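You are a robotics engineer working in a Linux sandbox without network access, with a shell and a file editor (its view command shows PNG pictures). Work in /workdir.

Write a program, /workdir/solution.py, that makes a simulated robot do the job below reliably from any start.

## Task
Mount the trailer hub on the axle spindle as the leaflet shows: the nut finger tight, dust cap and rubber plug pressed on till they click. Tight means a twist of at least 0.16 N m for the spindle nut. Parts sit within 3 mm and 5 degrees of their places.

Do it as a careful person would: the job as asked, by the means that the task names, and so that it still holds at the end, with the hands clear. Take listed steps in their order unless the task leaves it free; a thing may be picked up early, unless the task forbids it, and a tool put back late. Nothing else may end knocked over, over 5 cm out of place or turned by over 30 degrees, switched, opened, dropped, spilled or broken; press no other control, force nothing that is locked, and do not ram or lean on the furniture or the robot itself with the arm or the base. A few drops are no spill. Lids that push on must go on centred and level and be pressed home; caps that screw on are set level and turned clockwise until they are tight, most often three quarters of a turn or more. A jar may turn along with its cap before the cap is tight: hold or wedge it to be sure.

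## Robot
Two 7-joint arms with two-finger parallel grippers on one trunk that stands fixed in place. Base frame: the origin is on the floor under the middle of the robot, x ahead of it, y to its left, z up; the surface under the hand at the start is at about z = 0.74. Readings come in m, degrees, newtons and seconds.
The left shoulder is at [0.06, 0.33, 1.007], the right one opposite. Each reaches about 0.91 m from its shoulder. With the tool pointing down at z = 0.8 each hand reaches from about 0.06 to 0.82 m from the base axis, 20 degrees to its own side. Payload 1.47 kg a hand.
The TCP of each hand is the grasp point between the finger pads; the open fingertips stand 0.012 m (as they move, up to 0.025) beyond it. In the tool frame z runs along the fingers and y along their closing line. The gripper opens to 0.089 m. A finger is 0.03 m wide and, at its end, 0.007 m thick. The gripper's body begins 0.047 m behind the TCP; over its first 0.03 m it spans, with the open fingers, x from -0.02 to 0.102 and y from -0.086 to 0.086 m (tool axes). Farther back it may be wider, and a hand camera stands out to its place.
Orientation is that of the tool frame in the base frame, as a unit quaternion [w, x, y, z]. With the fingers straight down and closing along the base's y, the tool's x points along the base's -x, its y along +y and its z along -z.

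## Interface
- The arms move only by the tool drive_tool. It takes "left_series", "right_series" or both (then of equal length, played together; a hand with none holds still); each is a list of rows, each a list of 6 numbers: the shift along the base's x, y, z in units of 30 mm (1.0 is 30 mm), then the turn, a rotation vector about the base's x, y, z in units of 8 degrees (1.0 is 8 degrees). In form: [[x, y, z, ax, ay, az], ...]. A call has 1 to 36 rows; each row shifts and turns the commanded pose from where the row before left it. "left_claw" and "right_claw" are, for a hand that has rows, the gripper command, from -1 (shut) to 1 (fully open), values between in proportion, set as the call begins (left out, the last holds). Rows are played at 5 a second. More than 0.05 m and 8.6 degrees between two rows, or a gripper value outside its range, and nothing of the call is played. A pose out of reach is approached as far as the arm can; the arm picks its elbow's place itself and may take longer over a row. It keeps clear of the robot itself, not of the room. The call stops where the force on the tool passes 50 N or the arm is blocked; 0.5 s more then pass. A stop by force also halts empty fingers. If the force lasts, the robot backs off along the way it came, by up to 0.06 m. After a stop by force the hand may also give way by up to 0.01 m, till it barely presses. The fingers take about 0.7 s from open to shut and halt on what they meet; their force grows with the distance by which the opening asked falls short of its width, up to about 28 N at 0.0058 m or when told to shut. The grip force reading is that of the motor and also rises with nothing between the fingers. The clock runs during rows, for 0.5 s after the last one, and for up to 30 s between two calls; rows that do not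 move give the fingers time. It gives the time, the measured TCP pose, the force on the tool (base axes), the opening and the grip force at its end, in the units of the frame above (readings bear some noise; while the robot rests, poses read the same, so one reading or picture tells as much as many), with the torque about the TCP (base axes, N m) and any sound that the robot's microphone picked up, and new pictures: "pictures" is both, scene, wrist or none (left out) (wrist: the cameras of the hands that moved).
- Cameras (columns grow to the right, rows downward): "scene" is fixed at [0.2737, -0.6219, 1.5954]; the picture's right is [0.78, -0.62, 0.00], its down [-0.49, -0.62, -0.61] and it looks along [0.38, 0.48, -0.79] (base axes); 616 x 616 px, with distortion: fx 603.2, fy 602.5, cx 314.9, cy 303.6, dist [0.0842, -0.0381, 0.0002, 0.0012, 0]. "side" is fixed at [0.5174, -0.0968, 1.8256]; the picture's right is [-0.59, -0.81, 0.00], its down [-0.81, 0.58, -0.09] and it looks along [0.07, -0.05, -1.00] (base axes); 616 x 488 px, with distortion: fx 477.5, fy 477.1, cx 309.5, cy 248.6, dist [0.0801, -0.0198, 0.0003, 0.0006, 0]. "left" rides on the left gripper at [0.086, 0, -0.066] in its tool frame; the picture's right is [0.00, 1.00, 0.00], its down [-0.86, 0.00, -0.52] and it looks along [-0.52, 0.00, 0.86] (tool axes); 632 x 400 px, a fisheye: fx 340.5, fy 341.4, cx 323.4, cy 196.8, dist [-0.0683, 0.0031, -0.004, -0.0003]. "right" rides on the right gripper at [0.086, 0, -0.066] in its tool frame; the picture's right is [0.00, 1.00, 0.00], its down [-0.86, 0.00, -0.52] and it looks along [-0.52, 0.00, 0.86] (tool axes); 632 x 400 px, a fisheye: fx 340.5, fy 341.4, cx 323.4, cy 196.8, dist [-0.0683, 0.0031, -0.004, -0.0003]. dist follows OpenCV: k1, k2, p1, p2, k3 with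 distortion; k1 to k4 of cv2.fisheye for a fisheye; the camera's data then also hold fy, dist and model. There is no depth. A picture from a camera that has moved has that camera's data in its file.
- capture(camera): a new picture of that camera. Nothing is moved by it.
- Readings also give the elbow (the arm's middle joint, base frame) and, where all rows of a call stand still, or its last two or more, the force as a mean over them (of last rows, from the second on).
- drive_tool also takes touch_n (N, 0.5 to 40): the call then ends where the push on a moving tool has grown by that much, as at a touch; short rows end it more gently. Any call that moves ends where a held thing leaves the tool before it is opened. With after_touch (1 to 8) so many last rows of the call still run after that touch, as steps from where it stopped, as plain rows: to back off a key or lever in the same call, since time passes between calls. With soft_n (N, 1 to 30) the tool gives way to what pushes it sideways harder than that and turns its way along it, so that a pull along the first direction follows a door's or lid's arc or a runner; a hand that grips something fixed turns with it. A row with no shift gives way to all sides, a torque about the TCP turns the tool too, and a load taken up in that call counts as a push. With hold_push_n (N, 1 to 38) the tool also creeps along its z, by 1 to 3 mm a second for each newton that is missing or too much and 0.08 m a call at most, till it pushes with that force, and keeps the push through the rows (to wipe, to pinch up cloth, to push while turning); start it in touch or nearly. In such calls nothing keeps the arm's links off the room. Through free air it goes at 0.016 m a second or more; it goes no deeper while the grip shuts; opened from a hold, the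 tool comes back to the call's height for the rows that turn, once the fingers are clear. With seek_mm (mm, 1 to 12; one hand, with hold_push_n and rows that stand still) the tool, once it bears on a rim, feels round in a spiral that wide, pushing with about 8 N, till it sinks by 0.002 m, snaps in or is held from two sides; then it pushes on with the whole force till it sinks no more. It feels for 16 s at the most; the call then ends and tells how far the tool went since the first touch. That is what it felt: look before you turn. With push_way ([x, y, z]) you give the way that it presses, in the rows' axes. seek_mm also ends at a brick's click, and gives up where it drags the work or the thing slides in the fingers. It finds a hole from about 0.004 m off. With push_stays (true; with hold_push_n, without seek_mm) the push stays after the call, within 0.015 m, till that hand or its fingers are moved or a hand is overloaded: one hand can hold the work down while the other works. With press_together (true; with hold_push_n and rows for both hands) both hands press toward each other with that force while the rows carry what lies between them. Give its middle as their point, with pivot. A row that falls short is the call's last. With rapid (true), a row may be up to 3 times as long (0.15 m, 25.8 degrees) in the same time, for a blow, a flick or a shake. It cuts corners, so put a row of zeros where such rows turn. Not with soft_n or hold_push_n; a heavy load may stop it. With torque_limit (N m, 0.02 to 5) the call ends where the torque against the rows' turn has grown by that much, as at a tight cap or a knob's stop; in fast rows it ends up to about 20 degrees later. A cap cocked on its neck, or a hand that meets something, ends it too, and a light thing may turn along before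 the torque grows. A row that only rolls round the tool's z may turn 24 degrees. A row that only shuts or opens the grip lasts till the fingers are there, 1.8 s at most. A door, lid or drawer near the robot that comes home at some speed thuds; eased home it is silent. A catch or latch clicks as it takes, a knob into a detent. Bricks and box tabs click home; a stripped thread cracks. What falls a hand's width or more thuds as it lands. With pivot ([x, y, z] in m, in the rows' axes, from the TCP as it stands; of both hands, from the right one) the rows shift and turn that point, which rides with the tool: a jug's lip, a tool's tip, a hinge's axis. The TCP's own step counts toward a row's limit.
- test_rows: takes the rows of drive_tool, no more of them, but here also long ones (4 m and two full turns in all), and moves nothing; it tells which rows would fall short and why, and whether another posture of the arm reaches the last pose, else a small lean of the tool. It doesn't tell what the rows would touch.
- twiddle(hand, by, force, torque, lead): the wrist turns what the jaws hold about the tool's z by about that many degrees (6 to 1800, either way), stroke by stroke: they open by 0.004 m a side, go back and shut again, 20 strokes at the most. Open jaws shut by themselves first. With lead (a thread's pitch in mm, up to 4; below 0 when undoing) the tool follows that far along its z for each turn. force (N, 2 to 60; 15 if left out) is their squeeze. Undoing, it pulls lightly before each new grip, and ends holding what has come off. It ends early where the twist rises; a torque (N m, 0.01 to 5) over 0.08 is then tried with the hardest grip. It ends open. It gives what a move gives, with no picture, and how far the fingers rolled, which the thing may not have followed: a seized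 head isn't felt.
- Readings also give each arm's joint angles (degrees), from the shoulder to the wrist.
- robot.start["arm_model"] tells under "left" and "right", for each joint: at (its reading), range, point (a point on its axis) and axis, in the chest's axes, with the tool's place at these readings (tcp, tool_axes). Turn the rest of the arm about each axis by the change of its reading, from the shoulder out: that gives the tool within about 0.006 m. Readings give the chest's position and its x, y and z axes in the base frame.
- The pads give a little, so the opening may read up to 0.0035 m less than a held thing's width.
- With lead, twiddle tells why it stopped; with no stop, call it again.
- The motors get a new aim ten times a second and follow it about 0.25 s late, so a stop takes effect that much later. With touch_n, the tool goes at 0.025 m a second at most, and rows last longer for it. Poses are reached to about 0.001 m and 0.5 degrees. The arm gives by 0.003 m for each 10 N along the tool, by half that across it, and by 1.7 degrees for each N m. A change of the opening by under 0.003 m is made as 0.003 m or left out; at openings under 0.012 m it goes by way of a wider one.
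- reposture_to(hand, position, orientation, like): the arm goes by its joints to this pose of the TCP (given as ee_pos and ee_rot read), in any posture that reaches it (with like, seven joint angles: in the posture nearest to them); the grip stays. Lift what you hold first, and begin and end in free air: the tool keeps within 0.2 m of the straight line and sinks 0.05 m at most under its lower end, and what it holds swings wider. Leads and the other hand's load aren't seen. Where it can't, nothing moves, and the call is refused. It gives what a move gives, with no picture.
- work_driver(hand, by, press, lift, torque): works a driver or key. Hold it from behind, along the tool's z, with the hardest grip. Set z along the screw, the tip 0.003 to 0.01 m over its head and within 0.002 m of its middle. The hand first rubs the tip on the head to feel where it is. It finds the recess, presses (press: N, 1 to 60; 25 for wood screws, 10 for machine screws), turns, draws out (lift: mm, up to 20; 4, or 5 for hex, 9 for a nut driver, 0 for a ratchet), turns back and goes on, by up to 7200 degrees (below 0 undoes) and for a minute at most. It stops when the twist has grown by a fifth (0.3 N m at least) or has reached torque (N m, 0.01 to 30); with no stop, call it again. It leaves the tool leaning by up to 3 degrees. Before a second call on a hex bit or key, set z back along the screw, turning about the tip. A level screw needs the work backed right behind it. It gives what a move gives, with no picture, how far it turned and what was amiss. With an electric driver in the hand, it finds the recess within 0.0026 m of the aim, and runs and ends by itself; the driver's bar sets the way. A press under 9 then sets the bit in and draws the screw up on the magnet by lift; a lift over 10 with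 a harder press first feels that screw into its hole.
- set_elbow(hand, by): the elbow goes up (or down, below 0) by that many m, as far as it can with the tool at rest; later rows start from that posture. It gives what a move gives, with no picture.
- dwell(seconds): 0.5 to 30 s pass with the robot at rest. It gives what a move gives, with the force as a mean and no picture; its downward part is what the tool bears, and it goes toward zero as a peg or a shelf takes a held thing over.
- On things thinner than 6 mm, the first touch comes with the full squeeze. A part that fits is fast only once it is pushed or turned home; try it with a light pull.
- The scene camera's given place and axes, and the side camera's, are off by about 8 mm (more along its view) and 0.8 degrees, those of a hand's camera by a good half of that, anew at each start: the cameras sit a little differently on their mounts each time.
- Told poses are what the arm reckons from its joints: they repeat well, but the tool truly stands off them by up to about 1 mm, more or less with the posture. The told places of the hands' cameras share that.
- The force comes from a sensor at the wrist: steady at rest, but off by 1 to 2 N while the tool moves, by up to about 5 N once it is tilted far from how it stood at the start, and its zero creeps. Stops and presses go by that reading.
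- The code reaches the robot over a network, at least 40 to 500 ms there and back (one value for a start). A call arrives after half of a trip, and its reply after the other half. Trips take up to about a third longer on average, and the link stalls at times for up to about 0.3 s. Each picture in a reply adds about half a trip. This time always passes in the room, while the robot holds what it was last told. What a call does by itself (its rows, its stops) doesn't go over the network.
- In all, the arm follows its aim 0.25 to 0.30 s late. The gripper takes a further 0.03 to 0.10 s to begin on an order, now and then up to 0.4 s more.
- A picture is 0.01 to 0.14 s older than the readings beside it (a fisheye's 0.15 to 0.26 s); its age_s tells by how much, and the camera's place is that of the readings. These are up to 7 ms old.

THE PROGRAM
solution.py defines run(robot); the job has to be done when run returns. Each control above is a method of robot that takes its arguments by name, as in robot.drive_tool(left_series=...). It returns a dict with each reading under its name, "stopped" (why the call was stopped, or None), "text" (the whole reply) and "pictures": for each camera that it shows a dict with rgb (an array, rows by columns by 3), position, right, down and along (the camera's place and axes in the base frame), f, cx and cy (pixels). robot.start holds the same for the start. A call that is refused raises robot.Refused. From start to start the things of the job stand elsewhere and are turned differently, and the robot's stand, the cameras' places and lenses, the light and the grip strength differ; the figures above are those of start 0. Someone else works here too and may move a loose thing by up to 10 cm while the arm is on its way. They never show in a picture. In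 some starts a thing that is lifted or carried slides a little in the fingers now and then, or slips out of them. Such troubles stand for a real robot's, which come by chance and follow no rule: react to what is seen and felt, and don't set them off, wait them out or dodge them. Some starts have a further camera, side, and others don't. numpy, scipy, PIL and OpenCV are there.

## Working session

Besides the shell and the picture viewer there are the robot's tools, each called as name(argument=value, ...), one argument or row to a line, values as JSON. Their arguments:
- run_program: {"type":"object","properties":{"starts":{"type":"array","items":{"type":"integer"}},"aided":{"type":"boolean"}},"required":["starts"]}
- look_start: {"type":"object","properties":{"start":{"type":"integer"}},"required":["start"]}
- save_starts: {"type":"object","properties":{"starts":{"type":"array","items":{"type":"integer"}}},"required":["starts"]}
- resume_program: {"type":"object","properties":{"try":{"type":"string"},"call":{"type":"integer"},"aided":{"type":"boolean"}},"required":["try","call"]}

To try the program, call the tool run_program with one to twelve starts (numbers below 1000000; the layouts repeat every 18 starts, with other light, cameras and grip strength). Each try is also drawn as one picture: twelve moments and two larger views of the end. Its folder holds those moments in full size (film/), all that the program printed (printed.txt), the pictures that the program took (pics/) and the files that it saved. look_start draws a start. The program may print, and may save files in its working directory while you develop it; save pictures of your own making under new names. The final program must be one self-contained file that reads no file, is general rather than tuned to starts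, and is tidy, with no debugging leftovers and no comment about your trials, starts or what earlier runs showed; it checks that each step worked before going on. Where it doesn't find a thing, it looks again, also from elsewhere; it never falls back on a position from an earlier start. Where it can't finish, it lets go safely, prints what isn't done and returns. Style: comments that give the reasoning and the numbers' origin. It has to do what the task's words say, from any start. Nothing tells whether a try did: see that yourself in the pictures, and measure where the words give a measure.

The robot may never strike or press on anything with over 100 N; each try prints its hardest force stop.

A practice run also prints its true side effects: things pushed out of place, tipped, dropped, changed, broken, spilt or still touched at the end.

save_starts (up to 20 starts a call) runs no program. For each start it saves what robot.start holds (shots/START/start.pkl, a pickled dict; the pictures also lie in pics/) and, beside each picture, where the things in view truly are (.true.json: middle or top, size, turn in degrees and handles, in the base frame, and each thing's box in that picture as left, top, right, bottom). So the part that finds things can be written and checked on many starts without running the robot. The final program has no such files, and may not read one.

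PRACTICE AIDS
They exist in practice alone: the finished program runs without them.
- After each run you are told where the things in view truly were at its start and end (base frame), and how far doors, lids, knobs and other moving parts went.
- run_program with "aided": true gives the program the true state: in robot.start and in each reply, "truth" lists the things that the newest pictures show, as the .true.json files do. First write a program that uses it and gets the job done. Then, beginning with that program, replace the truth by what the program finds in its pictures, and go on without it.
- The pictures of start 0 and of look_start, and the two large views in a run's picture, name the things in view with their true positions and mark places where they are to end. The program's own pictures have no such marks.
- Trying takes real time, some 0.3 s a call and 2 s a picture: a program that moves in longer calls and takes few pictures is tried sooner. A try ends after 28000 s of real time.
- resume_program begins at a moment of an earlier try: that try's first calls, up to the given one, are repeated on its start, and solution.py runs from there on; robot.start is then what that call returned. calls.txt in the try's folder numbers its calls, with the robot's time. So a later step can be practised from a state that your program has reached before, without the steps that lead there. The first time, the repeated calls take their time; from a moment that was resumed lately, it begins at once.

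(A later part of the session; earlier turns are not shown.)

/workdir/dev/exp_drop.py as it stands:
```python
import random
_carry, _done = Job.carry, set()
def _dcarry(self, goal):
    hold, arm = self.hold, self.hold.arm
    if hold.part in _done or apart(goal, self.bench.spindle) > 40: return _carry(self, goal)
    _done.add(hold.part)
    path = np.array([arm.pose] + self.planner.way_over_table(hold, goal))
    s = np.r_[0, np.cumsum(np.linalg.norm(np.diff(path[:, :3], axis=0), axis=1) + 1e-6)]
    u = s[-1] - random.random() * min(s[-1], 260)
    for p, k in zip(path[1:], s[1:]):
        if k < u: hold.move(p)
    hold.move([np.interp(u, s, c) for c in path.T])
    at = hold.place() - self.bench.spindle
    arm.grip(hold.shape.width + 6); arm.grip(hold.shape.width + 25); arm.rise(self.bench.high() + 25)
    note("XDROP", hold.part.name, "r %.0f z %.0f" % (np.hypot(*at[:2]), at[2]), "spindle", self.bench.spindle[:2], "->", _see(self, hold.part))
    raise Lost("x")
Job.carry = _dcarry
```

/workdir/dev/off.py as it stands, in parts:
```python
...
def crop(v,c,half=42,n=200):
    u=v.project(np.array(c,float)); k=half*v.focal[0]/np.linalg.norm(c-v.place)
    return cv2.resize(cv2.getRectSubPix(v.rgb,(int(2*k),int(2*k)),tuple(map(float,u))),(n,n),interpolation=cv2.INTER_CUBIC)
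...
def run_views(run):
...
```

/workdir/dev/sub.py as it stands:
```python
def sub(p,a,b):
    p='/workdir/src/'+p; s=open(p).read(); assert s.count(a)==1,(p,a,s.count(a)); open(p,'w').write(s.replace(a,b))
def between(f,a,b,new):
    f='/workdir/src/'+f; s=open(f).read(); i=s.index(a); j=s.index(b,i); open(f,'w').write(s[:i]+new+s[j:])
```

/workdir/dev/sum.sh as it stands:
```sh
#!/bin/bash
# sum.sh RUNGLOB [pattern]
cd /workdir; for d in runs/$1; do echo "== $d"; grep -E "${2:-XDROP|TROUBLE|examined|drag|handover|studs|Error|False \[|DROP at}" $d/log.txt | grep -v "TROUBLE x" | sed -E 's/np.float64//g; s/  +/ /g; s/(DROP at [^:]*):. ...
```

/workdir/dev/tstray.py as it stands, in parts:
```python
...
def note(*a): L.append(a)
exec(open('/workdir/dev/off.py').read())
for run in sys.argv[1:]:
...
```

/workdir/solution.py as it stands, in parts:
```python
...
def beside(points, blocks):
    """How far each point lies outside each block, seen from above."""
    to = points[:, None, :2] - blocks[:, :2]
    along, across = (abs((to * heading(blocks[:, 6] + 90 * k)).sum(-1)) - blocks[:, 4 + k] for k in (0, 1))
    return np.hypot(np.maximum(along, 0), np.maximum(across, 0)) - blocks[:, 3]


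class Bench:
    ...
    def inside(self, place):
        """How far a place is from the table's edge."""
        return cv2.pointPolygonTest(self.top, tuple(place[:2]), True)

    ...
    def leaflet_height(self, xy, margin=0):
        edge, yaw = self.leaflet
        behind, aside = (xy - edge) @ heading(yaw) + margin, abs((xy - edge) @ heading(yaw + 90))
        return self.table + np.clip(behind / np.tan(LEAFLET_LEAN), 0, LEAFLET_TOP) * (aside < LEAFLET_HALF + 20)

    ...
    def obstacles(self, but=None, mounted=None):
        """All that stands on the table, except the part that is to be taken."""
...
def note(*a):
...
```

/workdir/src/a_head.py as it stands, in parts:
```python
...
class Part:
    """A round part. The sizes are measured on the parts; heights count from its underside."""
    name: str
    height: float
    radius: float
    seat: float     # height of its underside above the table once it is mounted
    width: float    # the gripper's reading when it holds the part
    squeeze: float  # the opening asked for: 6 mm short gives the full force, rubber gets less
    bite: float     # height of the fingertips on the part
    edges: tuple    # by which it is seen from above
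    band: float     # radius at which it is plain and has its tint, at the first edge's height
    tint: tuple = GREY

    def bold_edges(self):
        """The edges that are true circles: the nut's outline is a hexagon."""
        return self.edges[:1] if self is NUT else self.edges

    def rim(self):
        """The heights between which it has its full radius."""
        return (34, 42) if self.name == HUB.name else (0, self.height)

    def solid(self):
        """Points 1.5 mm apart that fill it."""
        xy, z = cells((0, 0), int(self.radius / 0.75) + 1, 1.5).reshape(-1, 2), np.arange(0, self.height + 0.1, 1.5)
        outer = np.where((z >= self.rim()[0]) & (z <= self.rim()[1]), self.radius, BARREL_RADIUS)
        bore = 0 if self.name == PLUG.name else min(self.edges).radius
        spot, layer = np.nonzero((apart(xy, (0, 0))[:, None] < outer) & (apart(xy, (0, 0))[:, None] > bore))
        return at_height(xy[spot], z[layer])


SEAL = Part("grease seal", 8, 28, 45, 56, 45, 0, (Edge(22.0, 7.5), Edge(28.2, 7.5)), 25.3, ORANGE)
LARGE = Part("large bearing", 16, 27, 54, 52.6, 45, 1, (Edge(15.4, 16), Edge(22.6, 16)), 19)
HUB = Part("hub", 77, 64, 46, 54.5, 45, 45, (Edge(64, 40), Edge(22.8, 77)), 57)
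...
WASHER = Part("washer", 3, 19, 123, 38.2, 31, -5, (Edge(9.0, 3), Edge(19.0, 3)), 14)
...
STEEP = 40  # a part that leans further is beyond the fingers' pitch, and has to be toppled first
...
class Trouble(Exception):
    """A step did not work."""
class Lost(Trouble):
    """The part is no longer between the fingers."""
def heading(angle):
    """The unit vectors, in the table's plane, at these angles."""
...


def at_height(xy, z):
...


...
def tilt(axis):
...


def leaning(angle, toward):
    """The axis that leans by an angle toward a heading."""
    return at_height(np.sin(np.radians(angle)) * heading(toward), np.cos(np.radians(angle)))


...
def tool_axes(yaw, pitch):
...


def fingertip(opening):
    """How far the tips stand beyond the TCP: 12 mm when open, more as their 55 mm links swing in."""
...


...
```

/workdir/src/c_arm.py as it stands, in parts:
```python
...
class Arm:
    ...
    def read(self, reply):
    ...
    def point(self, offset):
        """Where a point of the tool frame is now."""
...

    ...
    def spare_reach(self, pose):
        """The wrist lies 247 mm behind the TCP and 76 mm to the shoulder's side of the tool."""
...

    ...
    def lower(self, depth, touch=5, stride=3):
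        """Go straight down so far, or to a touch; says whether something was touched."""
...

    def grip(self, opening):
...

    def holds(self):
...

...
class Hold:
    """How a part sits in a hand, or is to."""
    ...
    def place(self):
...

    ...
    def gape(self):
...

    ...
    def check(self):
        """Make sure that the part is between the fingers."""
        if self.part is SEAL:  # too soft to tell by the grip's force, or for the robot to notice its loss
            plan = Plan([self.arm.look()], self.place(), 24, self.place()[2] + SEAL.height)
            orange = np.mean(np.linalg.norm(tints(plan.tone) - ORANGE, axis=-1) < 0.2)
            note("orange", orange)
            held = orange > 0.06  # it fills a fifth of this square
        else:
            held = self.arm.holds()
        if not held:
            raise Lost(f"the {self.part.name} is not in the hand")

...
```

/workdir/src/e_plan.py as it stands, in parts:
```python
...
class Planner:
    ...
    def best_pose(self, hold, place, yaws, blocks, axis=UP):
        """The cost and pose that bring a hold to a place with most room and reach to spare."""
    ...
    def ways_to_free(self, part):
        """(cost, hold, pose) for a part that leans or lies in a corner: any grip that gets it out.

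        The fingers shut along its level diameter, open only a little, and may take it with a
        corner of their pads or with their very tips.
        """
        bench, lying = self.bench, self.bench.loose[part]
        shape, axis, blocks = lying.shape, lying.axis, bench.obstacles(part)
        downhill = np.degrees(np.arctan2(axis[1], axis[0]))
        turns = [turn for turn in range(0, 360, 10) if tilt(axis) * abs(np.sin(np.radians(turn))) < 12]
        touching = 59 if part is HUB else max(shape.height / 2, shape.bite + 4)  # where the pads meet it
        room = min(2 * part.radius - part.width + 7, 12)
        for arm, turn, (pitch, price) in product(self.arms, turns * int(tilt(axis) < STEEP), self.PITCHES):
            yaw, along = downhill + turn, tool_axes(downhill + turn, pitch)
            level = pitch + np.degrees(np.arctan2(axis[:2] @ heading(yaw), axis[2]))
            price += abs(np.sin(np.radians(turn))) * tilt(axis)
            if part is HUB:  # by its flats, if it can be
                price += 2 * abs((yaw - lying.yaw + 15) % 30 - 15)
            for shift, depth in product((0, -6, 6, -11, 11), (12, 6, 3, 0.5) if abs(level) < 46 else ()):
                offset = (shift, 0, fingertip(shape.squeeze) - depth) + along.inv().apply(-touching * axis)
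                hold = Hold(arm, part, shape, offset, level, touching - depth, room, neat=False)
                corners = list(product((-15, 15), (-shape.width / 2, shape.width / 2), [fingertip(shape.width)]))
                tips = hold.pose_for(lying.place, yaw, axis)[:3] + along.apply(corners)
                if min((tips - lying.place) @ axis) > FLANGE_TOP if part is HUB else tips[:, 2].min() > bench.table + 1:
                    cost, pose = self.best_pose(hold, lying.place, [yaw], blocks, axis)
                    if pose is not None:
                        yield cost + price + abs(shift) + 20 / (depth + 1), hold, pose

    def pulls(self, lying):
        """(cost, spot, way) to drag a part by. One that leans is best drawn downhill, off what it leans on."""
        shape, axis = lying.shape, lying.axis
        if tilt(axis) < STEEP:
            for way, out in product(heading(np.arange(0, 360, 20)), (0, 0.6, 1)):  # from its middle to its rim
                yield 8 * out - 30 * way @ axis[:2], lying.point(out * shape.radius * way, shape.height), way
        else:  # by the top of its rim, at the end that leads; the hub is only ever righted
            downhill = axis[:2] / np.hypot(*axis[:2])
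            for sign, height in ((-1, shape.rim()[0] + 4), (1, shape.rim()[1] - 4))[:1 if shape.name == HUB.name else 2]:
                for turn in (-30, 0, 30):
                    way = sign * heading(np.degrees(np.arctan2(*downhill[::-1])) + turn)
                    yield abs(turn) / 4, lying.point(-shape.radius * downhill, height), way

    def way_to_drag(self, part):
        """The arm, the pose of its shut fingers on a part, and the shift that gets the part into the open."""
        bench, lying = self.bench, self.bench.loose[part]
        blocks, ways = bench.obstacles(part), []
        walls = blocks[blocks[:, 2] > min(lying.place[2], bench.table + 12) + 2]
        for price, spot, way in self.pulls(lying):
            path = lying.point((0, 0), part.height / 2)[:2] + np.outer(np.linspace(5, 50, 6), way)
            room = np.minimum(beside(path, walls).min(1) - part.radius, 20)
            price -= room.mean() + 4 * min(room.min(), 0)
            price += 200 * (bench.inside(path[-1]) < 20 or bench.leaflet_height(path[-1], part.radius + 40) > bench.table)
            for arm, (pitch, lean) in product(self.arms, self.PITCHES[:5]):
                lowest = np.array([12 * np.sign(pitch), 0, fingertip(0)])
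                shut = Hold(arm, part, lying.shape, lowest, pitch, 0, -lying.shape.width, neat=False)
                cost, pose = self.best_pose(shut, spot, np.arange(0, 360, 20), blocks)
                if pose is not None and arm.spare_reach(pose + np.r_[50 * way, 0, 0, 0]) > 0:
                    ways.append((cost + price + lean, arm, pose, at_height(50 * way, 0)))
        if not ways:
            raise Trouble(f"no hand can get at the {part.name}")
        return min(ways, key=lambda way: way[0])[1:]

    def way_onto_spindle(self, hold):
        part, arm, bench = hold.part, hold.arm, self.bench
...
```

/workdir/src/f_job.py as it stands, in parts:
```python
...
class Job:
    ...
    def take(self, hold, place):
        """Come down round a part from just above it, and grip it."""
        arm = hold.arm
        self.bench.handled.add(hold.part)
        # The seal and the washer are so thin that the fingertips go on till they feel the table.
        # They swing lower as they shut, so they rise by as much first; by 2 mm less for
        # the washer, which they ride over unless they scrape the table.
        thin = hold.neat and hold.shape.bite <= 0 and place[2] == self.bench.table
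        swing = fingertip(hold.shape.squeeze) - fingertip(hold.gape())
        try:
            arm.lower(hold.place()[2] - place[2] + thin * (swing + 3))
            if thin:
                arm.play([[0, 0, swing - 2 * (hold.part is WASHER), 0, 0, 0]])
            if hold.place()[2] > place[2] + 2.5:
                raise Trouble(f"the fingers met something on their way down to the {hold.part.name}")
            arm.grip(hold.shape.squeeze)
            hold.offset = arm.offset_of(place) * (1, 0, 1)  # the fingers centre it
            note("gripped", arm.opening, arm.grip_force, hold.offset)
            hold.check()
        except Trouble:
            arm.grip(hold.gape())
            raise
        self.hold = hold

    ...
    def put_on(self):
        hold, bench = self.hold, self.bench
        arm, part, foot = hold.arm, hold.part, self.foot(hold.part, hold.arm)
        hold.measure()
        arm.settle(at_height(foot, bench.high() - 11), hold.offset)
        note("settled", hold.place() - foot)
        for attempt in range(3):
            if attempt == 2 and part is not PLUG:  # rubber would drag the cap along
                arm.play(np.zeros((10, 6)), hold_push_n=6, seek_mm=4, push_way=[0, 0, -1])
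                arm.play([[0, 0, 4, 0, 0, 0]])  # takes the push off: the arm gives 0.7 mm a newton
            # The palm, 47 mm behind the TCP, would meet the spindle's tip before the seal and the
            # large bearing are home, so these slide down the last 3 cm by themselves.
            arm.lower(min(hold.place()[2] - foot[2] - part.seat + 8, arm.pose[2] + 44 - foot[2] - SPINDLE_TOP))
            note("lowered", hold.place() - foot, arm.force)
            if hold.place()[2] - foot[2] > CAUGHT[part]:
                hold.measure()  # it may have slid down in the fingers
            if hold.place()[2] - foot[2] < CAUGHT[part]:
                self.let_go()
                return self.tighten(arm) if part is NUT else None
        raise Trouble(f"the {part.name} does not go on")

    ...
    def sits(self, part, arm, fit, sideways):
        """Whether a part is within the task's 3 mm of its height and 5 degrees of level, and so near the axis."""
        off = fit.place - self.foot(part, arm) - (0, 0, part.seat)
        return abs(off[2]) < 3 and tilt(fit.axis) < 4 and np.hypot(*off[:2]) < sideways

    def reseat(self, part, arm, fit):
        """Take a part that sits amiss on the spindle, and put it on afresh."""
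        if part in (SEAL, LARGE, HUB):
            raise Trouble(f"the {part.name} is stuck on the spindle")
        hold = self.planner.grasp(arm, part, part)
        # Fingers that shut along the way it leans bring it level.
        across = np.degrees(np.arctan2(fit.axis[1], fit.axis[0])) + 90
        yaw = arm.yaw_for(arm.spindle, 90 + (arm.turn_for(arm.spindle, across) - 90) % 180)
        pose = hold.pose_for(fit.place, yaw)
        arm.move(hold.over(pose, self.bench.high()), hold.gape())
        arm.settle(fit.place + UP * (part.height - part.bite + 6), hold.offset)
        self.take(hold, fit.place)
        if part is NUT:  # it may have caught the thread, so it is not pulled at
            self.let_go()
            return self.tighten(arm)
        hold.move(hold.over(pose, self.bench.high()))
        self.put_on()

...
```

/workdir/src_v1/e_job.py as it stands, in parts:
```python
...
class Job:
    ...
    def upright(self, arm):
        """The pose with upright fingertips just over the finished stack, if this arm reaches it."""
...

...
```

```bash
cd /workdir; for d in runs/033_*; do echo $d; grep -E "SEAL|TROUBLE|Error" $d/log.txt | cut -d' ' -f3- | tr '\n' ';' | cut -c1-1200; echo; done
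```

```text
runs/033_start136
45 -23/0/2.9/42 -24/0/1.6/42;36 -20/0/4.3/37 -20/0/4.3/37;27 -21/0/11.6/32 -21/0/11.3/31;45 -20/0/1.2/46 -112/0/0.1/45;gone;45 -20/0/1.9/46 -112/0/0.1/45;gone;45 -20/0/1.6/46 -20/0/0.7/46;a part slipped out of the right hand;36 -21/0/4.5/37 -21/0/4.5/37;a part slipped out of the right hand;27 -21/0/10.9/32 -21/0/11.6/32;45 -20/0/1.1/46 -112/0/0.0/45;gone;45 -20/0/1.6/46 -20/0/1.7/46;36 -21/0/3.5/37 -26/0/3.9/37;27 -21/0/11.3/31 -21/0/11.2/31;45 -20/0/2.1/46 -20/0/2.0/45;36 -21/0/4.0/38 -20/0/4.1/38;27 -22/0/10.7/32 -23/0/10.0/32;45 -20/0/1.7/46 -20/0/1.6/46;36 -20/0/4.0/37 -21/0/4.4/37;27 -21/0/10.8/32 -21/0/10.5/32;

runs/033_start140
45 -20/0/1.6/46 -104/16/0.1/45;gone;45 -12/16/2.4/46 -13/16/1.6/46;36 -21/0/4.4/37 -20/0/4.2/37;a part slipped out of the right hand;27 -21/0/13.2/30 -22/0/12.7/30;45 -20/0/1.3/46 -112/0/0.0/45;gone;45 -21/0/1.5/46 -25/0/1.4/46;36 -21/0/4.7/36 -21/1/4.9/36;27 -21/0/12.8/31 -22/0/12.5/31;45 -20/0/2.2/43 -111/0/0.1/46;gone;45 -20/0/1.5/46 -;gone;45 -21/0/2.1/46 -20/0/1.8/46;36 -20/0/4.4/37 -21/0/4.6/37;27 -21/0/12.9/30 -21/0/12.2/30;45 -20/0/1.7/45 -20/0/1.4/45;36 -21/0/4.5/38 -21/1/4.1/38;27 -22/0/12.0/30 -21/0/11.7/30;45 -20/0/1.6/46 -20/1/1.5/45;36 -22/0/5.2/36 -21/1/5.1/36;27 -22/0/12.0/30 -26/0/11.6/30;

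runs/033_start141
45 -20/0/1.2/46 -112/0/0.0/45;gone;45 -21/0/1.9/46 -113/0/0.0/45;gone;45 -21/0/1.9/46 -112/0/0.1/45;gone;45 -20/0/1.5/46 -26/0/0.9/46;36 -21/0/4.5/38 -21/0/4.4/38;27 -22/0/12.8/32 -22/0/12.3/31;45 -21/0/2.9/46 -113/0/0.0/45;gone;45 -20/0/1.7/46 -21/0/1.6/46;36 -21/0/5.5/36 -21/0/5.4/36;27 -22/0/12.7/32 -22/0/12.3/32;45 -20/0/1.8/46 -21/0/1.2/46;36 -21/0/4.7/38 -21/0/4.2/37;27 -22/0/11.4/32 -21/0/11.5/32;a part slipped out of the right hand;27 -22/0/12.4/32 -22/0/12.3/32;45 -21/0/2.2/46 -21/0/1.3/46;36 -21/0/4.5/37 -21/1/5.0/37;27 -22/0/12.1/31 -21/0/12.0/31;45 -20/0/2.2/46 -20/0/1.6/46;a part slipped out of the right hand;36 -21/0/4.8/38 -21/0/4.8/38;27 -21/0/12.8/31 -22/0/12.7/31;
```

```bash
cd /workdir; python3 - <<'E'
import sys; sys.path[:0]=['/workdir/dev']
from sub import *
sub('a_head.py','SEAL = Part("grease seal", 8, 28, 45, 56, 45, 0,','SEAL = Part("grease seal", 8, 28, 45, 56, 28, 0,')
sub('a_head.py','# the opening asked for: 6 mm short gives the full force, rubber gets less','# the opening asked for: the full force for steel, about 11 N for rubber')
between('c_arm.py','''        if self.part is SEAL:  # too soft''','''            raise Lost(f"the {self.part.name} is not in the hand")''','''        if not self.arm.holds():
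''')
between('f_job.py','''        # They swing lower as they shut''','''        try:
            arm.lower(hold.place()[2] - place[2]''','''        # They swing lower as they shut, so they rise first, but by 2 mm less: unless they
        # scrape the table, they ride over the washer.
        thin = hold.neat and hold.shape.bite <= 0 and place[2] == self.bench.table
        swing = fingertip(hold.shape.squeeze) - fingertip(hold.gape())
''')
sub('f_job.py','swing - 2 * (hold.part is WASHER), 0','swing - 2, 0')
sub('f_job.py','''        note("settled", hold.place() - foot)
''','''        note("settled", hold.place() - foot)
        if part is SEAL:  # squashed flat for the way here, it now has to be round enough for the spindle
            arm.grip(SEAL.width - 11)
''')
between('e_plan.py','''    def pulls(self, lying):''','''        if not ways:
            raise Trouble(f"no hand can get at the {part.name}")
        return min(ways, key=lambda way: way[0])[1:]

    def way_onto''','''    def pulls(self, lying):
        """(cost, spot, heading) to drag a part by. One that leans is best drawn downhill, off what it leans on."""
        shape, axis = lying.shape, lying.axis
        if tilt(axis) < STEEP:
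            for angle, out in product(range(0, 360, 20), (0, 0.6, 1)):  # from its middle to its rim
                way = heading(angle)
                yield 8 * out - 30 * way @ axis[:2], lying.point(out * shape.radius * way, shape.height), angle
        else:  # by the top of its rim, at the end that leads; the hub is only ever righted
            ends = ((180, shape.rim()[0] + 4), (0, shape.rim()[1] - 4))[:1 if shape.name == HUB.name else 2]
            for (end, height), turn in product(ends, (-30, 0, 30)):
                yield abs(turn) / 4, lying.point(-shape.radius * heading(downhill(axis)), height), downhill(axis) + end + turn

    def way_to_drag(self, part):
        """The arm, the pose of its shut fingers on a part, and the shift that gets the part into the open."""
        bench, lying = self.bench, self.bench.loose[part]
        blocks, steep, ways = bench.obstacles(part), tilt(lying.axis) >= STEEP, []
        walls = blocks[blocks[:, 2] > min(lying.place[2], bench.table + 12) + 2]
        for price, spot, angle in self.pulls(lying):
            shift = at_height(50 * heading(angle), 0)
            path = lying.point((0, 0), part.height / 2)[:2] + np.outer(np.linspace(0.1, 1, 6), shift[:2])
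            room = np.minimum(beside(path, walls).min(1) - part.radius, 20)
            price -= room.mean() + 4 * min(room.min(), 0)
            price += 200 * (bench.inside(path[-1]) < 20 or bench.leaflet_height(path[-1], part.radius + 40) > bench.table)
            for arm, (pitch, lean) in product(self.arms, self.PITCHES[int(steep):5]):
                # To topple a part, the tips' lower edge has to lead: flat on its top, they would hold it upright.
                yaws = angle + 180 * (pitch > 0) + np.array([-30, 0, 30]) if steep else np.arange(0, 360, 20)
                edge = np.array([12 * np.sign(pitch), 0, fingertip(0)])
                shut = Hold(arm, part, lying.shape, edge, pitch, 0, -lying.shape.width, neat=False)
                cost, pose = self.best_pose(shut, spot, yaws, blocks)
                if pose is not None and arm.spare_reach(pose + np.r_[shift, 0, 0]) > 0:
                    ways.append((cost + price + lean, arm, pose, shift))
''')
sub('e_plan.py','''        downhill = np.degrees(np.arctan2(axis[1], axis[0]))
''','')
sub('e_plan.py','''            yaw, along = downhill + turn, tool_axes(downhill + turn, pitch)
            level =''','''            yaw = downhill(axis) + turn
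            along = tool_axes(yaw, pitch)
            level =''')
sub('a_head.py','''def leaning(angle, toward):''','''def downhill(axis):
    """The heading toward which an axis leans."""
    return np.degrees(np.arctan2(axis[1], axis[0]))


def leaning(angle, toward):''')
sub('f_job.py','across = np.degrees(np.arctan2(fit.axis[1], fit.axis[0])) + 90','across = downhill(fit.axis) + 90')
E
grep -n "def check" -A 16 src/c_arm.py; grep -n "def take" -A 12 src/f_job.py;  grep -E "^ *(57[7-9]|58[0-9]|6[4-9][0-9]|7[0-3][0-9]) " runs/032_start146/log.txt | grep -v -E "stray|pose|silh|ease" | sed -E 's/np.float64//g; s/  +/ /g' | cut -c1-150 | head -24; dev/build.sh; cat dev/exp_drop.py >> solution.py
```

```text
189:    def check(self):
190-        """Make sure that the part is between the fingers."""
191-        if not self.arm.holds():
192-            raise Lost(f"the {self.part.name} is not in the hand")
193-
194-    def measure(self):
195-        """See where the part is in the fingers now."""
196-        self.check()
197-        if self.part is SEAL:  # squeezed, it is no longer round; its bore is wide enough to do without
198-            return
199-        arm, place, view = self.arm, self.place(), self.arm.look()
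200-        # One view can hardly tell lower from nearer. The grip is good to 2 mm, so more than that is a slide down.
201-        slides = [0] + [slide for slide in (4, 6, 8, 10, 12) if slide < self.part.height - self.bite]
202-        fit = max((trace([view], place - slide * UP, self.shape.bold_edges(), blur=0.5, reach=2.5) for slide in slides),
203-                  key=lambda fit: fit.share - apart(fit.place, place) / 20)
204-        note("held", self.part.name, arm.opening, arm.grip_force, arm.offset_of(fit.place) - self.offset, fit.share, "err", _err(self.part, fit.place, arm))
205-        if fit.share < 0.25:
186:    def take(self, hold, place):
187-        """Come down round a part from just above it, and grip it."""
188-        arm = hold.arm
189-        self.bench.handled.add(hold.part)
190-        # The seal and the washer are so thin that the fingertips go on till they feel the table.
191-        # They swing lower as they shut, so they rise first, but by 2 mm less: unless they
192-        # scrape the table, they ride over the washer.
193-        thin = hold.neat and hold.shape.bite <= 0 and place[2] == self.bench.table
194-        swing = fingertip(hold.shape.squeeze) - fingertip(hold.gape())
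195-        try:
196-            arm.lower(hold.place()[2] - place[2] + thin * (swing + 3))
197-            if thin:
198-                arm.play([[0, 0, swing - 2, 0, 0, 0]])
577 examined washer True [ 681.31 -330.19 741.48] 0.00 true [ 681. -331. 741.] t0
577 choose washer right [ 681.31 -330.19 764.59 -180. 0. ] True [ 0. 0. 24.61] 0
581 traced [ 680.81 -329.69 739.98] [ 680.9 -329.67 739.85] 0.28 err [-67.2 -51.2 -0.2] t0
581 TROUBLE the washer is no longer where it was
648 examined washer True [ 665.02 -118.82 741.48] 0.00 true [ 665. -120. 741.] t0
648 drag washer right [ 679.58 -131.04 767.24 -200. 0. ] [ 38.3 -32.14 0. ]
660 examined washer True [ 696.16 -144.04 741.48] 0.00 true [ 696. -145. 741.] t0
660 choose washer right [ 696.16 -144.04 764.59 -222. 0. ] True [ 0. 0. 24.61] 0
664 traced [ 695.66 -143.54 739.98] [ 695.95 -144.17 740.96] 0.98 err [-0.6 -0.6 -1.5] t0
671 gripped 37.60 17.00 [-0.06 0. 25.72]
676 held washer 37.20 16.00 [-1.29 -0.06 0. ] 0.67 err [-1.1 -1. 0.1] t1
680 settled [ -0.37 -0.53 151.94]
681 lowered [ 0.26 0.13 121.94] [0.2 0.4 1.7]
687 inspect washer [ 0.96 0.47 -0.14] 4.13 0.55 0.26741353 err [-0.2 -0.5 -1.2] t0
694 gripped 28.00 2.40 [-1.31 -0. 28.3 ]
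695 TROUBLE the washer is not in the hand
1695 solution.py
```

```bash
cd /workdir; python3 - <<'E'
import glob,re,collections,numpy as np
np.set_printoptions(precision=2,suppress=True)
S=collections.defaultdict(list)
for d in sorted(glob.glob('runs/0[2-3]*')):
    try: L=open(d+'/log.txt').read()
    except: continue
    for m in re.finditer(r'inspect ([a-z ]+) \[(.*?)\] (\S+) (\S+) (\S+) err (.*)',L):
        if float(m[5])>0.17: S[m[1]].append([*map(float,m[2].split()),float(m[3]),float(m[4]),float(m[5]),float((re.findall(r't(\d+)',m[6])or[-1])[0])])
for k,v in S.items():
    v=np.array(v); print(k,len(v),'z',np.percentile(v[:,2],[0,10,50,90,100]),'tilt',np.percentile(v[:,3],[50,90,100]),'xy',np.percentile(np.hypot(v[:,0],v[:,1]),[50,90,100]),'score min',v[:,5].min().round(2))
    for r in v[(v[:,3]>3)|(abs(v[:,2])>2.4)]: print('    ',r)
E
```

```text
grease seal 31 z [-0.83 -0.09  0.71  1.54  2.08] tilt [0.63 1.77 2.07] xy [0.44 0.91 1.1 ] score min 0.43
large bearing 29 z [-1.14 -0.18  0.74  1.25  1.55] tilt [0.95 2.23 2.67] xy [0.43 0.87 1.28] score min 0.23
hub 22 z [0.2  0.38 0.64 1.03 1.1 ] tilt [0.14 0.29 0.4 ] xy [0.9  1.33 1.74] score min 0.54
small bearing 22 z [0.11 0.15 0.49 1.09 1.39] tilt [0.42 1.07 1.46] xy [0.4  0.7  0.88] score min 0.38
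washer 20 z [-0.14  0.23  0.77  1.11  1.61] tilt [1.64 2.78 4.13] xy [0.47 0.83 1.07] score min 0.21
     [ 0.96  0.47 -0.14  4.13  0.55  0.27  0.  ]
nut 20 z [0.21 0.41 0.56 1.18 3.79] tilt [1.28 2.01 2.6 ] xy [0.39 0.64 2.69] score min 0.25
     [2.15 1.62 3.79 1.27 0.46 0.32 0.  ]
nut retainer 20 z [-1.08 -0.7  -0.21  0.47  5.52] tilt [ 0.66  1.02 15.76] xy [0.65 1.19 2.7 ] score min 0.25
     [-0.52  0.35  5.52 15.76  0.89  0.25 17.  ]
dust cap 34 z [-1.82 -1.19 -0.77  0.24  0.64] tilt [1.22 1.46 1.65] xy [1.09 1.54 1.81] score min 0.58
rubber plug 40 z [-1.26 -1.16 -0.35  0.35  1.44] tilt [0.3  0.54 5.4 ] xy [0.97 1.31 2.69] score min 0.67
     [1.63 2.14 1.44 4.35 0.98 0.67 6.  ]
     [-0.89 -0.45  0.9   5.4   0.97  0.75  6.  ]
```

```bash
cd /workdir; grep -l "inspect nut \[ *2.15" runs/0[23]*/log.txt; grep -h -B6 -A12 "inspect nut \[ *2.15" runs/0[23]*/log.txt | sed -E 's/np.float64//g; s/  +/ /g' | cut -c1-190
```

```text
runs/025_start148/log.txt
 232 [tighten<put_on] fingers rolled: 720.0 / strokes: 5
232 twiddle [ 0.3 -0.22 140.25] None
 234 [tighten<put_on] fingers rolled: 720.0 / strokes: 6
234 twiddle [ -0.92 0.26 134.35] None
 236 [tighten<put_on] fingers rolled: 710.0 / strokes: 7 / stopped: the twist at the wrist rose to the torque asked for
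236 twiddle [ 0.06 -0.15 129.35] the twist at the wrist rose to the torque asked for
241 inspect nut [2.15 1.62 3.79] 1.27 0.46 0.31846744 err [-2.5 -0.6 -2.8] t0
248 gripped 31.30 27.10 [-0.7 -0. 29.25]
 250 [tighten<reseat] fingers rolled: 30.0 / strokes: 2 / stopped: the twist at the wrist rose to the torque asked for
250 twiddle [ 0.39 -0.36 135.04] the twist at the wrist rose to the torque asked for
255 inspect nut [ 0.4 -0.36 1.52] 1.10 0.51 0.2877084 err [ 0.2 -0.2 -0.6] t0
255 choose nut retainer right [ 401. -50. 765.04 -140. 0. ] True [ 0. 0. 25.61] 0
260 traced [400.5 -48.5 739.42] [401.19 -48.67 740.42] 0.92 err [ 1. -0.9 -0.9] t0
266 gripped 36.90 21.70 [-0.53 0. 26.17]
271 held nut retainer 36.90 21.80 [-1.59 -1.1 -0.01] 0.77 err [-0.8 -1.1 0.8] t0
275 settled [ -0.06 0.15 152.69]
276 lowered [ 0.49 0.23 136.39] [-1.1 0.2 -0.1]
282 inspect nut retainer [-0.52 0.35 5.52] 15.76 0.89 0.25364858 err [-2.2 0.9 -0.4] t17
289 gripped 38.40 27.10 [ 0.6 -0. 25.93]
```

```bash
cd /workdir; python3 - <<'E'
import sys; sys.path[:0]=['/workdir/dev']
from sub import *
sub('f_job.py','''        return abs(off[2]) < 3 and tilt(fit.axis) < 4 and np.hypot(*off[:2]) < sideways''','''        level = tilt(fit.axis) < (7 if part is WASHER else 4)  # the washer's is seen poorly, and the nut presses it flat
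        return level and abs(off[2]) < 3 and np.hypot(*off[:2]) < sideways''')
E
dev/build.sh; cat dev/exp_drop.py >> solution.py; cp -r src src_v5
```

```text
1696 solution.py
```

run_program(
  starts=[136,140,145,146],
  aided=true,
)

```text
start 136: the program ran to its end; ended at 5365 s after 1857 calls; force stops 0; side effects: hb cap on the floor; hb outer was dropped, not set down; hb inner was dropped, not set down; hb hub was dropped, not set down; picture: runs/034_start136/film.png
truly, at the start (base frame, m): grease seal middle [0.792, -0.439, 0.744], turned 32.0 degrees; large bearing middle [0.507, 0.197, 0.748], turned -173.0 degrees; trailer hub middle [0.509, -0.138, 0.778], turned 96.0 degrees; small bearing middle [0.461, -0.314, 0.747], turned -83.0 degrees; thrust washer middle [0.663, -0.201, 0.762], turned -81.0 degrees; nut retainer middle [0.618, -0.292, 0.745], turned 37.0 degrees; spindle nut middle [0.513, 0.304, 0.747], turned -158.0 degrees; dust cap middle [0.509, -0.466, 0.76], turned -6.0 degrees; grease plug middle [0.491, 0.404, 0.746], turned -86.0 degrees
truly, at the end (base frame, m): grease seal middle [0.66, -0.03, 0.789], turned -166.0 degrees; large bearing middle [0.66, -0.03, 0.802], turned 68.0 degrees; trailer hub middle [0.659, -0.03, 0.824], turned 93.0 degrees; small bearing middle [0.66, -0.03, 0.855], turned -16.0 degrees; thrust washer middle [0.66, -0.03, 0.864], turned 139.0 degrees; nut retainer middle [0.66, -0.03, 0.877], turned 95.0 degrees; spindle nut middle [0.66, -0.03, 0.873], turned -152.0 degrees; dust cap middle [0.301, 1.211, 0.028], turned -79.0 degrees; grease plug middle [0.491, 0.404, 0.746], turned -86.0 degrees
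Not done, as the dust cap is not seen on the spindle. Still to be mounted: dust cap, rubber plug
1857 calls; ['83 TROUBLE the grease seal is no longer where it was', '124 TROUBLE x', '222 TROUBLE x', '259 TROUBLE a part slipped out of the right hand', '370 TROUBLE x', '411 TROUBLE a part slipped out of the right hand']

start 140: the program ran to its end; ended at 3145 s after 1187 calls; force stops 0; side effects: hb cap on the floor; picture: runs/034_start140/film.png
truly, at the start (base frame, m): grease seal middle [0.519, -0.37, 0.744], turned 12.0 degrees; large bearing middle [0.475, 0.187, 0.748], turned -80.0 degrees; trailer hub middle [0.66, 0.102, 0.778], turned 28.0 degrees; small bearing middle [0.519, -0.272, 0.747], turned 59.0 degrees; thrust washer middle [0.519, -0.163, 0.762], turned -80.0 degrees; nut retainer middle [0.615, -0.262, 0.745], turned -153.0 degrees; spindle nut middle [0.48, 0.064, 0.747], turned 114.0 degrees; dust cap middle [0.407, -0.155, 0.76], turned -84.0 degrees; grease plug middle [0.612, 0.27, 0.746], turned -129.0 degrees; washer rest middle [0.519, -0.163, 0.75], turned -80.0 degrees
truly, at the end (base frame, m): grease seal middle [0.611, -0.03, 0.789], turned 95.0 degrees; large bearing middle [0.61, -0.03, 0.802], turned -73.0 degrees; trailer hub middle [0.611, -0.03, 0.824], turned 86.0 degrees; small bearing middle [0.61, -0.03, 0.855], turned 46.0 degrees; thrust washer middle [0.611, -0.03, 0.864], turned 44.0 degrees; nut retainer middle [0.61, -0.03, 0.878], turned -156.0 degrees; spindle nut middle [0.61, -0.03, 0.874], turned 128.0 degrees; dust cap middle [-0.203, -0.201, 0.028], turned 10.0 degrees; grease plug middle [0.611, 0.272, 0.746], turned -132.0 degrees; washer rest middle [0.511, -0.166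, 0.75], turned -74.0 degrees
Not done, as the dust cap is not seen on the spindle. Still to be mounted: dust cap, rubber plug
1187 calls; ['86 TROUBLE x', '176 TROUBLE x', '214 TROUBLE a part slipped out of the left hand', '286 TROUBLE x', '328 TROUBLE a part slipped out of the left hand', '454 TROUBLE x']

start 145: the program ran to its end; ended at 2882 s after 1162 calls; force stops 1, the hardest at 50 N; side effects: none; picture: runs/034_start145/film.png
truly, at the start (base frame, m): grease seal middle [0.676, -0.284, 0.744], turned -28.0 degrees; large bearing middle [0.437, 0.216, 0.748], turned 11.0 degrees; trailer hub middle [0.628, 0.269, 0.778], turned -168.0 degrees; small bearing middle [0.701, -0.175, 0.747], turned 97.0 degrees; thrust washer middle [0.602, -0.128, 0.762], turned -63.0 degrees; nut retainer middle [0.551, -0.388, 0.745], turned -125.0 degrees; spindle nut middle [0.574, 0.15, 0.747], turned 78.0 degrees; dust cap middle [0.437, -0.245, 0.76], turned 127.0 degrees; grease plug middle [0.436, 0.056, 0.746], turned -142.0 degrees
truly, at the end (base frame, m): 
Not done, as the washer is not in the hand. Still to be mounted: washer, nut, nut retainer, dust cap, rubber plug
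1162 calls; ['88 TROUBLE x', '131 TROUBLE the right arm was stopped in row 3 (right hand): the force on the tool passed ', '143 TROUBLE the grease seal is not where it was set down', '204 TROUBLE the grease seal is not in the hand', '305 TROUBLE x', '406 TROUBLE x']

start 146: the program ran to its end; ended at 2319 s after 917 calls; force stops 0; side effects: none; picture: runs/034_start146/film.png
truly, at the start (base frame, m): grease seal middle [0.604, -0.412, 0.744], turned 107.0 degrees; large bearing middle [0.639, 0.433, 0.748], turned 4.0 degrees; trailer hub middle [0.459, -0.053, 0.778], turned -76.0 degrees; small bearing middle [0.692, -0.396, 0.747], turned 58.0 degrees; thrust washer middle [0.604, -0.177, 0.762], turned -108.0 degrees; nut retainer middle [0.399, -0.37, 0.745], turned 148.0 degrees; spindle nut middle [0.68, 0.316, 0.747], turned 36.0 degrees; dust cap middle [0.72, -0.2, 0.76], turned -173.0 degrees; grease plug middle [0.694, 0.126, 0.746], turned -21.0 degrees
truly, at the end (base frame, m): grease seal middle [0.61, -0.03, 0.789], turned 20.0 degrees; large bearing middle [0.61, -0.03, 0.802], turned -45.0 degrees; trailer hub middle [0.61, -0.03, 0.824], turned -93.0 degrees; small bearing middle [0.61, -0.03, 0.855], turned 137.0 degrees; thrust washer middle [0.612, -0.071, 0.843], turned -11.0 degrees; nut retainer middle [0.399, -0.37, 0.745], turned 148.0 degrees; spindle nut middle [0.68, 0.316, 0.747], turned 36.0 degrees; dust cap middle [0.72, -0.2, 0.76], turned -173.0 degrees; grease plug middle [0.694, 0.126, 0.746], turned -21.0 degrees
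Not done, as the washer is not seen on the spindle. Still to be mounted: washer, nut, nut retainer, dust cap, rubber plug
917 calls; ['89 TROUBLE x', '176 TROUBLE a part slipped out of the left hand', '279 TROUBLE x', '350 TROUBLE x', '440 TROUBLE x', '502 TROUBLE a part slipped out of the right hand']
```

```bash
cd /workdir; dev/sum.sh '034_*' 'XDROP|TROUBLE|drag|Error|False \[' 130 | sed -E 's/spindle \[[^]]*\] //'
```

```text
== runs/034_start136
83 TROUBLE the grease seal is no longer where it was
124 XDROP grease seal r 162 z 92 -> [ 641. -193. 764.] t19
155 choose grease seal right [ 640.81 -192.2 776.71 -206.42 0. ] False [ 1.32 0. 16.55] 19.31
222 XDROP large bearing r 48 z 165 -> [598. 73. 748.] t180
246 examined large bearing False [598.25 72.54 747.85] 0.00 true [598. 73. 748.] t180
259 TROUBLE a part slipped out of the right hand
291 examined large bearing False [602.45 71.86 747.85] 0.00 true None
370 XDROP hub r 108 z 84 -> [555. -99. 778.] t0
411 TROUBLE a part slipped out of the right hand
434 examined hub False [ 467.29 -259.32 778.35] 0.00 true [ 467. -260. 778.] t180
453 TROUBLE a part slipped out of the right hand
484 examined hub False [ 458.03 -212.13 778.35] 0.00 true None
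568 XDROP small bearing r 70 z 163 -> [ 572. -186. 747.] t0
639 XDROP washer r 124 z 122 -> None
662 drag washer right [ 645.89 -124.94 768.82 -300. 10. ] [-38.3 -32.14 0. ]
674 drag washer right [ 650.8 -118.09 768.82 -280. 10. ] [-46.98 -17.1 0. ]
701 TROUBLE a part slipped out of the right hand
724 choose washer right [ 649.22 -116.03 770.7 -273.47 10. ] False [-0.2 0. 25.6] -7.60
735 TROUBLE the washer is not in the hand
759 drag washer right [ 637.73 -124.67 768.44 -280. 0. ] [-38.3 -32.14 0. ]
771 drag washer right [ 634.11 -122.96 769.75 -140. -20. ] [-46.98 -17.1 0. ]
785 drag washer right [ 634.45 -122.77 769.75 -140. -20. ] [-46.98 -17.1 0. ]
799 drag washer right [ 638.16 -128.49 769.75 -140. -20. ] [-38.3 -32.14 0. ]
813 drag washer right [ 638.62 -128.43 769.75 -140. -20. ] [-38.3 -32.14 0. ]
827 drag washer right [ 639.18 -128.46 769.75 -140. -20. ] [-38.3 -32.14 0. ]
839 drag washer right [ 639.83 -128.49 769.75 -140. -20. ] [-38.3 -32.14 0. ]
851 TROUBLE no hand can bring the washer to the spindle
851 drag washer right [ 640.58 -128.55 769.75 -140. -20. ] [-38.3 -32.14 0. ]
863 drag washer right [ 641. -128.52 769.75 -140. -20. ] [-38.3 -32.14 0. ]
875 drag washer right [ 641.53 -128.52 769.75 -140. -20. ] [-38.3 -32.14 0. ]
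887 drag washer right [ 642.08 -128.41 769.75 -140. -20. ] [-38.3 -32.14 0. ]
899 drag washer right [ 644.11 -123.86 768.82 -300. 10. ] [-38.3 -32.14 0. ]
911 drag washer right [ 643.26 -125.3 768.82 -300. 10. ] [-38.3 -32.14 0. ]
923 drag washer right [ 643.4 -125.68 768.82 -300. 10. ] [-38.3 -32.14 0. ]
935 TROUBLE no hand can bring the washer to the spindle
935 drag washer right [ 643.52 -125.96 768.82 -300. 10. ] [-38.3 -32.14 0. ]
947 drag washer right [ 642.51 -127.03 768.82 -300. 10. ] [-38.3 -32.14 0. ]
959 drag washer right [ 641.09 -128.93 768.82 -300. 10. ] [-38.3 -32.14 0. ]
971 drag washer right [ 651.41 -121.52 769.75 -280. 20. ] [-46.98 -17.1 0. ]
1051 XDROP nut r 93 z 165 -> None
1144 XDROP nut retainer r 53 z 164 -> [650. -84. 833.] t0
1225 drag nut retainer right [ 646.31 -108.35 864.52 -280. -10. ] [ -8.68 -49.24 0. ]
1259 examined nut retainer False [ 651. -180.93 762.39] 18.78 true [ 651. -182. 763.] t162
1259 choose nut retainer right [ 651. -180.93 784. -269.5 0. ] False [ 1.77 0. 26.82] 18.78
1282 examined nut retainer False [ 540.98 -228.98 745.35] 0.00 true [ 541. -230. 745.] t180
1298 TROUBLE a part slipped out of the right hand
1328 examined nut retainer False [ 439.47 -199.06 745.35] 0.00 true [ 439. -200. 745.] t180
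1405 XDROP dust cap r 129 z 67 -> [ 301. 1211. 28.] t91
1470 TROUBLE the dust cap is not seen on the spindle
1554 TROUBLE the dust cap is not seen on the spindle
1621 TROUBLE the dust cap is not seen on the spindle
1704 TROUBLE the dust cap is not seen on the spindle
1772 TROUBLE the dust cap is not seen on the spindle
1855 TROUBLE the dust cap is not seen on the spindle
== runs/034_start140
86 XDROP grease seal r 163 z 92 -> [ 558. -191. 752.] t18
109 choose grease seal right [ 563.34 -192.85 765.47 -210.56 0. ] False [-7.24 0. 16.57] -18.10
176 XDROP large bearing r 83 z 92 -> [565. 91. 748.] t180
201 examined large bearing False [565.03 91.06 747.7 ] 0.00 true [565. 91. 748.] t180
214 TROUBLE a part slipped out of the left hand
286 XDROP hub r 104 z 109 -> [653. 234. 778.] t180
309 examined hub False [652.15 234.41 778.2 ] 0.00 true [653. 234. 778.] t180
328 TROUBLE a part slipped out of the left hand
375 drag hub left [472.87 320.47 858.92 168. 10. ] [ 37.16 -33.46 0. ]
389 drag hub left [477.76 328.89 858.91 300. -10. ] [ 43.3 -25. 0. ]
454 XDROP small bearing r 113 z 92 -> [ 566. -133. 747.] t0
477 choose small bearing right [ 562.85 -132.91 768.63 -160. -10. ] False [-1.39 -0. 29.14] -10.00
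541 XDROP washer r 115 z 62 -> [ 555. -121. 741.] t0
564 drag washer right [ 558.31 -118.39 769.6 -160. -20. ] [ 46.98 -17.1 0. ]
589 TROUBLE a part slipped out of the right hand
657 XDROP nut r 144 z 56 -> [493. 55. 747.] t0
728 TROUBLE a part slipped out of the right hand
797 XDROP dust cap r 26 z 164 -> [-197. -188. 32.] t106
864 TROUBLE the dust cap is not seen on the spindle
930 TROUBLE the dust cap is not seen on the spindle
993 TROUBLE the dust cap is not seen on the spindle
1055 TROUBLE the dust cap is not seen on the spindle
1114 TROUBLE the dust cap is not seen on the spindle
1185 TROUBLE the dust cap is not seen on the spindle
== runs/034_start145
88 XDROP grease seal r 52 z 164 -> [609. -85. 753.] t160
120 choose grease seal right [ 609.06 -85.33 776.51 -114.07 0. ] False [-1.52 0. 25.47] -22.32
131 TROUBLE the right arm was stopped in row 3 (right hand): the force on the tool passed its limit at 50 N (the readings are from
143 TROUBLE the grease seal is not where it was set down
175 drag grease seal left [594.67 -76.78 783.48 140. 0. ] [25. 43.3 0. ]
191 choose grease seal right [ 621.7 -76.68 779.09 -118.18 0. ] False [-1.9 0. 22.29] -28.31
193 choose grease seal right [ 621.7 -76.68 782.09 -118.18 0. ] False [-1.9 0. 25.29] -28.31
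204 TROUBLE the grease seal is not in the hand
228 drag grease seal right [ 612.55 -76.62 783.88 -160. 0. ] [25. 43.3 0. ]
238 choose grease seal right [ 612.17 -78.06 777.53 -261.49 -0. ] False [ 1.59 0. 25.44] 23.36
305 XDROP large bearing r 138 z 92 -> [520. 125. 748.] t0
406 XDROP hub r 107 z 165 -> [705. 101. 790.] t49
429 drag hub left [672.68 114.31 863.49 159.2 -10. ] [-49.36 -7.99 0. ]
441 drag hub left [673.48 116.57 859.09 156. -10. ] [-49.73 -5.23 0. ]
453 choose hub left [682.3 119.59 820.46 197.82 0. ] False [-6.04 7.2 75.56] -5.92
526 XDROP small bearing r 121 z 136 -> None
549 choose small bearing right [ 657.03 -77.55 768.75 -110. -20. ] False [-13.74 0. 25.78] -20.00
618 XDROP washer r 80 z 169 -> None
695 TROUBLE the washer is not in the hand
789 TROUBLE the washer is not in the hand
882 TROUBLE the washer is not in the hand
971 TROUBLE the washer is not seen on the spindle
1067 TROUBLE the washer is not in the hand
1159 TROUBLE the washer is not in the hand
== runs/034_start146
89 XDROP grease seal r 74 z 165 -> [ 585. -119. 755.] t3
112 choose grease seal right [ 585.08 -118.21 779.56 -70.13 0. ] False [-0.17 -0.03 25.77] -2.47
176 TROUBLE a part slipped out of the left hand
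279 XDROP hub r 126 z 57 -> [502. -43. 778.] t0
350 XDROP small bearing r 125 z 93 -> [ 654. -159. 755.] t29
373 choose small bearing right [ 654.06 -158.33 776.7 -182.58 0. ] False [-3.83 -0. 25.28] -28.63
440 XDROP washer r 124 z 82 -> [ 605. -155. 759.] t16
463 choose washer right [ 608.25 -143.26 779.74 -284.99 0. ] False [11.38 0. 20.07] 14.48
502 TROUBLE a part slipped out of the right hand
593 TROUBLE the washer is not in the hand
676 TROUBLE the washer is not seen on the spindle
758 TROUBLE the washer is not seen on the spindle
838 TROUBLE the washer is not seen on the spindle
915 TROUBLE the washer is not seen on the spindle
```

```bash
cd /workdir; f(){ grep -E "^ *($2) " runs/$1/log.txt | grep -v -E "stray|silh|ease" | sed -E 's/np.float64//g; s/array//g; s/  +/ /g' | cut -c1-${3:-190} | head -${4:-16}; echo; }; f 034_start145 "6[2-9][0-9]|70[0-9]" 190 22; f 034_start146 "46[3-9]|4[7-9][0-9]|5[0-9][0-9]" 190 26; f 034_start145 "12[0-9]|13[0-9]" 330 6; cat > /tmp/a.py <<'E'
def note(*a): pass
exec(open('/workdir/dev/off.py').read())
ims=[]
for run,rng,sp in (('034_start145',(660,695),(610,20)),('034_start146',(555,593),(610,-30))):
    calls,W,get=run_views(run)
    ks=[k for k in W if rng[0]<=k<=rng[1]][-5:]; print(ks,[W[k][2][2] for k in ks])
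    ims.append(np.hstack([crop(get(k),(*sp,850),95,250) for k in ks]))
cv2.imwrite('v/a.png',np.vstack(ims)[...,::-1])
E
python3 /tmp/a.py
```

```text
641 pose washer [604.25 -26.15 739.83] []
665 pose washer [595.29 72.14 739.83] []
671 pose washer [633. 74. 739.83] []
677 pose washer [557. 72. 739.83] []
683 pose washer [662.25 19.75 830.83] []
683 pose washer [647.02 56.52 830.83] []
683 pose washer [610.25 71.75 830.83] []
683 pose washer [573.48 56.52 830.83] []
683 pose washer [558.25 19.75 830.83] []
683 pose washer [573.48 -17.02 830.83] []
683 pose washer [610.25 -32.25 830.83] []
683 pose washer [647.02 -17.02 830.83] []
687 inspect washer [-2.43 -4.67 6.69] 2.98 0.55 0.21592577 err -
694 gripped 30.80 0.00 [ 0.17 0. 19.87]
695 TROUBLE the washer is not in the hand

463 pose washer [ 605.25 -153.36 739.74] [(True, 0.72, ([ 605.31, -154.24, 759.67]), 14, 0.83), (True, 0.67, ([ 605.32, -154.26, 759.72]), 15, 0.84), (True, 0.64, ([ 605.33, -154.23, 759.67]
463 examined washer True [ 605.4 -153.88 761.12] 14.48 true [ 605. -155. 759.] t16
463 choose washer right [ 608.25 -143.26 779.74 -284.99 0. ] False [11.38 0. 20.07] 14.48
467 traced [ 605.31 -154.24 759.67] [ 605.19 -154.04 758.2 ] 0.92 err [-1. 0.1 -0.7] t16
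473 gripped 36.80 16.40 [11.29 0. 20.19]
473 spot [ 594.12 -310. 762.12 -180. 14.48]
485 pose washer [ 598.62 -309.8 739.74] [(True, 0.72, ([ 599.29, -310.4 , 742.81]), 0, 0.96), (True, 0.7, ([ 599.29, -310.36, 742.82]), 1, 0.96), (True, 0.47, ([ 599.27, -310.43, 742.85]), 1
485 examined washer True [ 599.29 -310.4 741.24] 0.00 true [ 599. -311. 741.] t0
485 choose washer right [ 599.29 -310.4 764.35 -180. 0. ] True [ 0. 0. 24.61] 0
489 traced [ 597.79 -309.9 739.74] [ 598.47 -310.19 740.63] 1.00 err [-0.5 -0.8 -1.1] t0
496 gripped 36.80 16.40 [-0.49 -0. 25.76]
 501 [play<move] stopped in row 8 (right hand): the held thing left the tool; the commanded pose is now the measured one
502 TROUBLE a part slipped out of the right hand
542 pose washer [602.17 23.17 739.74] []
549 pose washer [613. -98. 739.74] []
555 pose washer [ 749.84 -183.01 739.74] []
561 pose washer [556.73 -14.09 739.74] []
568 pose washer [568. 33. 739.74] []
575 pose washer [ 748. -159. 739.74] []
581 pose washer [661.75 -29.25 830.74] []
581 pose washer [646.52 7.52 830.74] []
581 pose washer [609.75 22.75 830.74] []
581 pose washer [572.98 7.52 830.74] []
581 pose washer [557.75 -29.25 830.74] []
581 pose washer [572.98 -66.02 830.74] []
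581 pose washer [609.75 -81.25 830.74] [(True, 0.25, ([610.22, -68.93, 836.73]), 14, 0.38)]

124 traced [608.44 -86.72 751.04] [607.8 -87.21 749.4 ] 0.90 err [-2.5 -0.2 -0.4] t160
130 gripped 55.60 28.00 [-1.52 -0. 25.56]
130 spot [ 611.7 -290. 764.06 -180. -22.32]
 131 [play<move] stopped in row 3 (right hand): the force on the tool passed its limit at 50 N (the readings are from after the stop); the commanded pose is now the measured one
131 TROUBLE the right arm was stopped in row 3 (right hand): the force on the tool passed its limit at 50 N (the readings are from after the stop); the commanded pose is now the measured one
131 spot [ 611.7 -290. 764.06 -180. -22.32]

[679, 681, 683, 685, 687] ['views_of', 'views_of', 'views_of', 'inspect', 'inspect']
[577, 579, 581, 583, 585] ['views_of', 'views_of', 'views_of', 'inspect', 'inspect']
```

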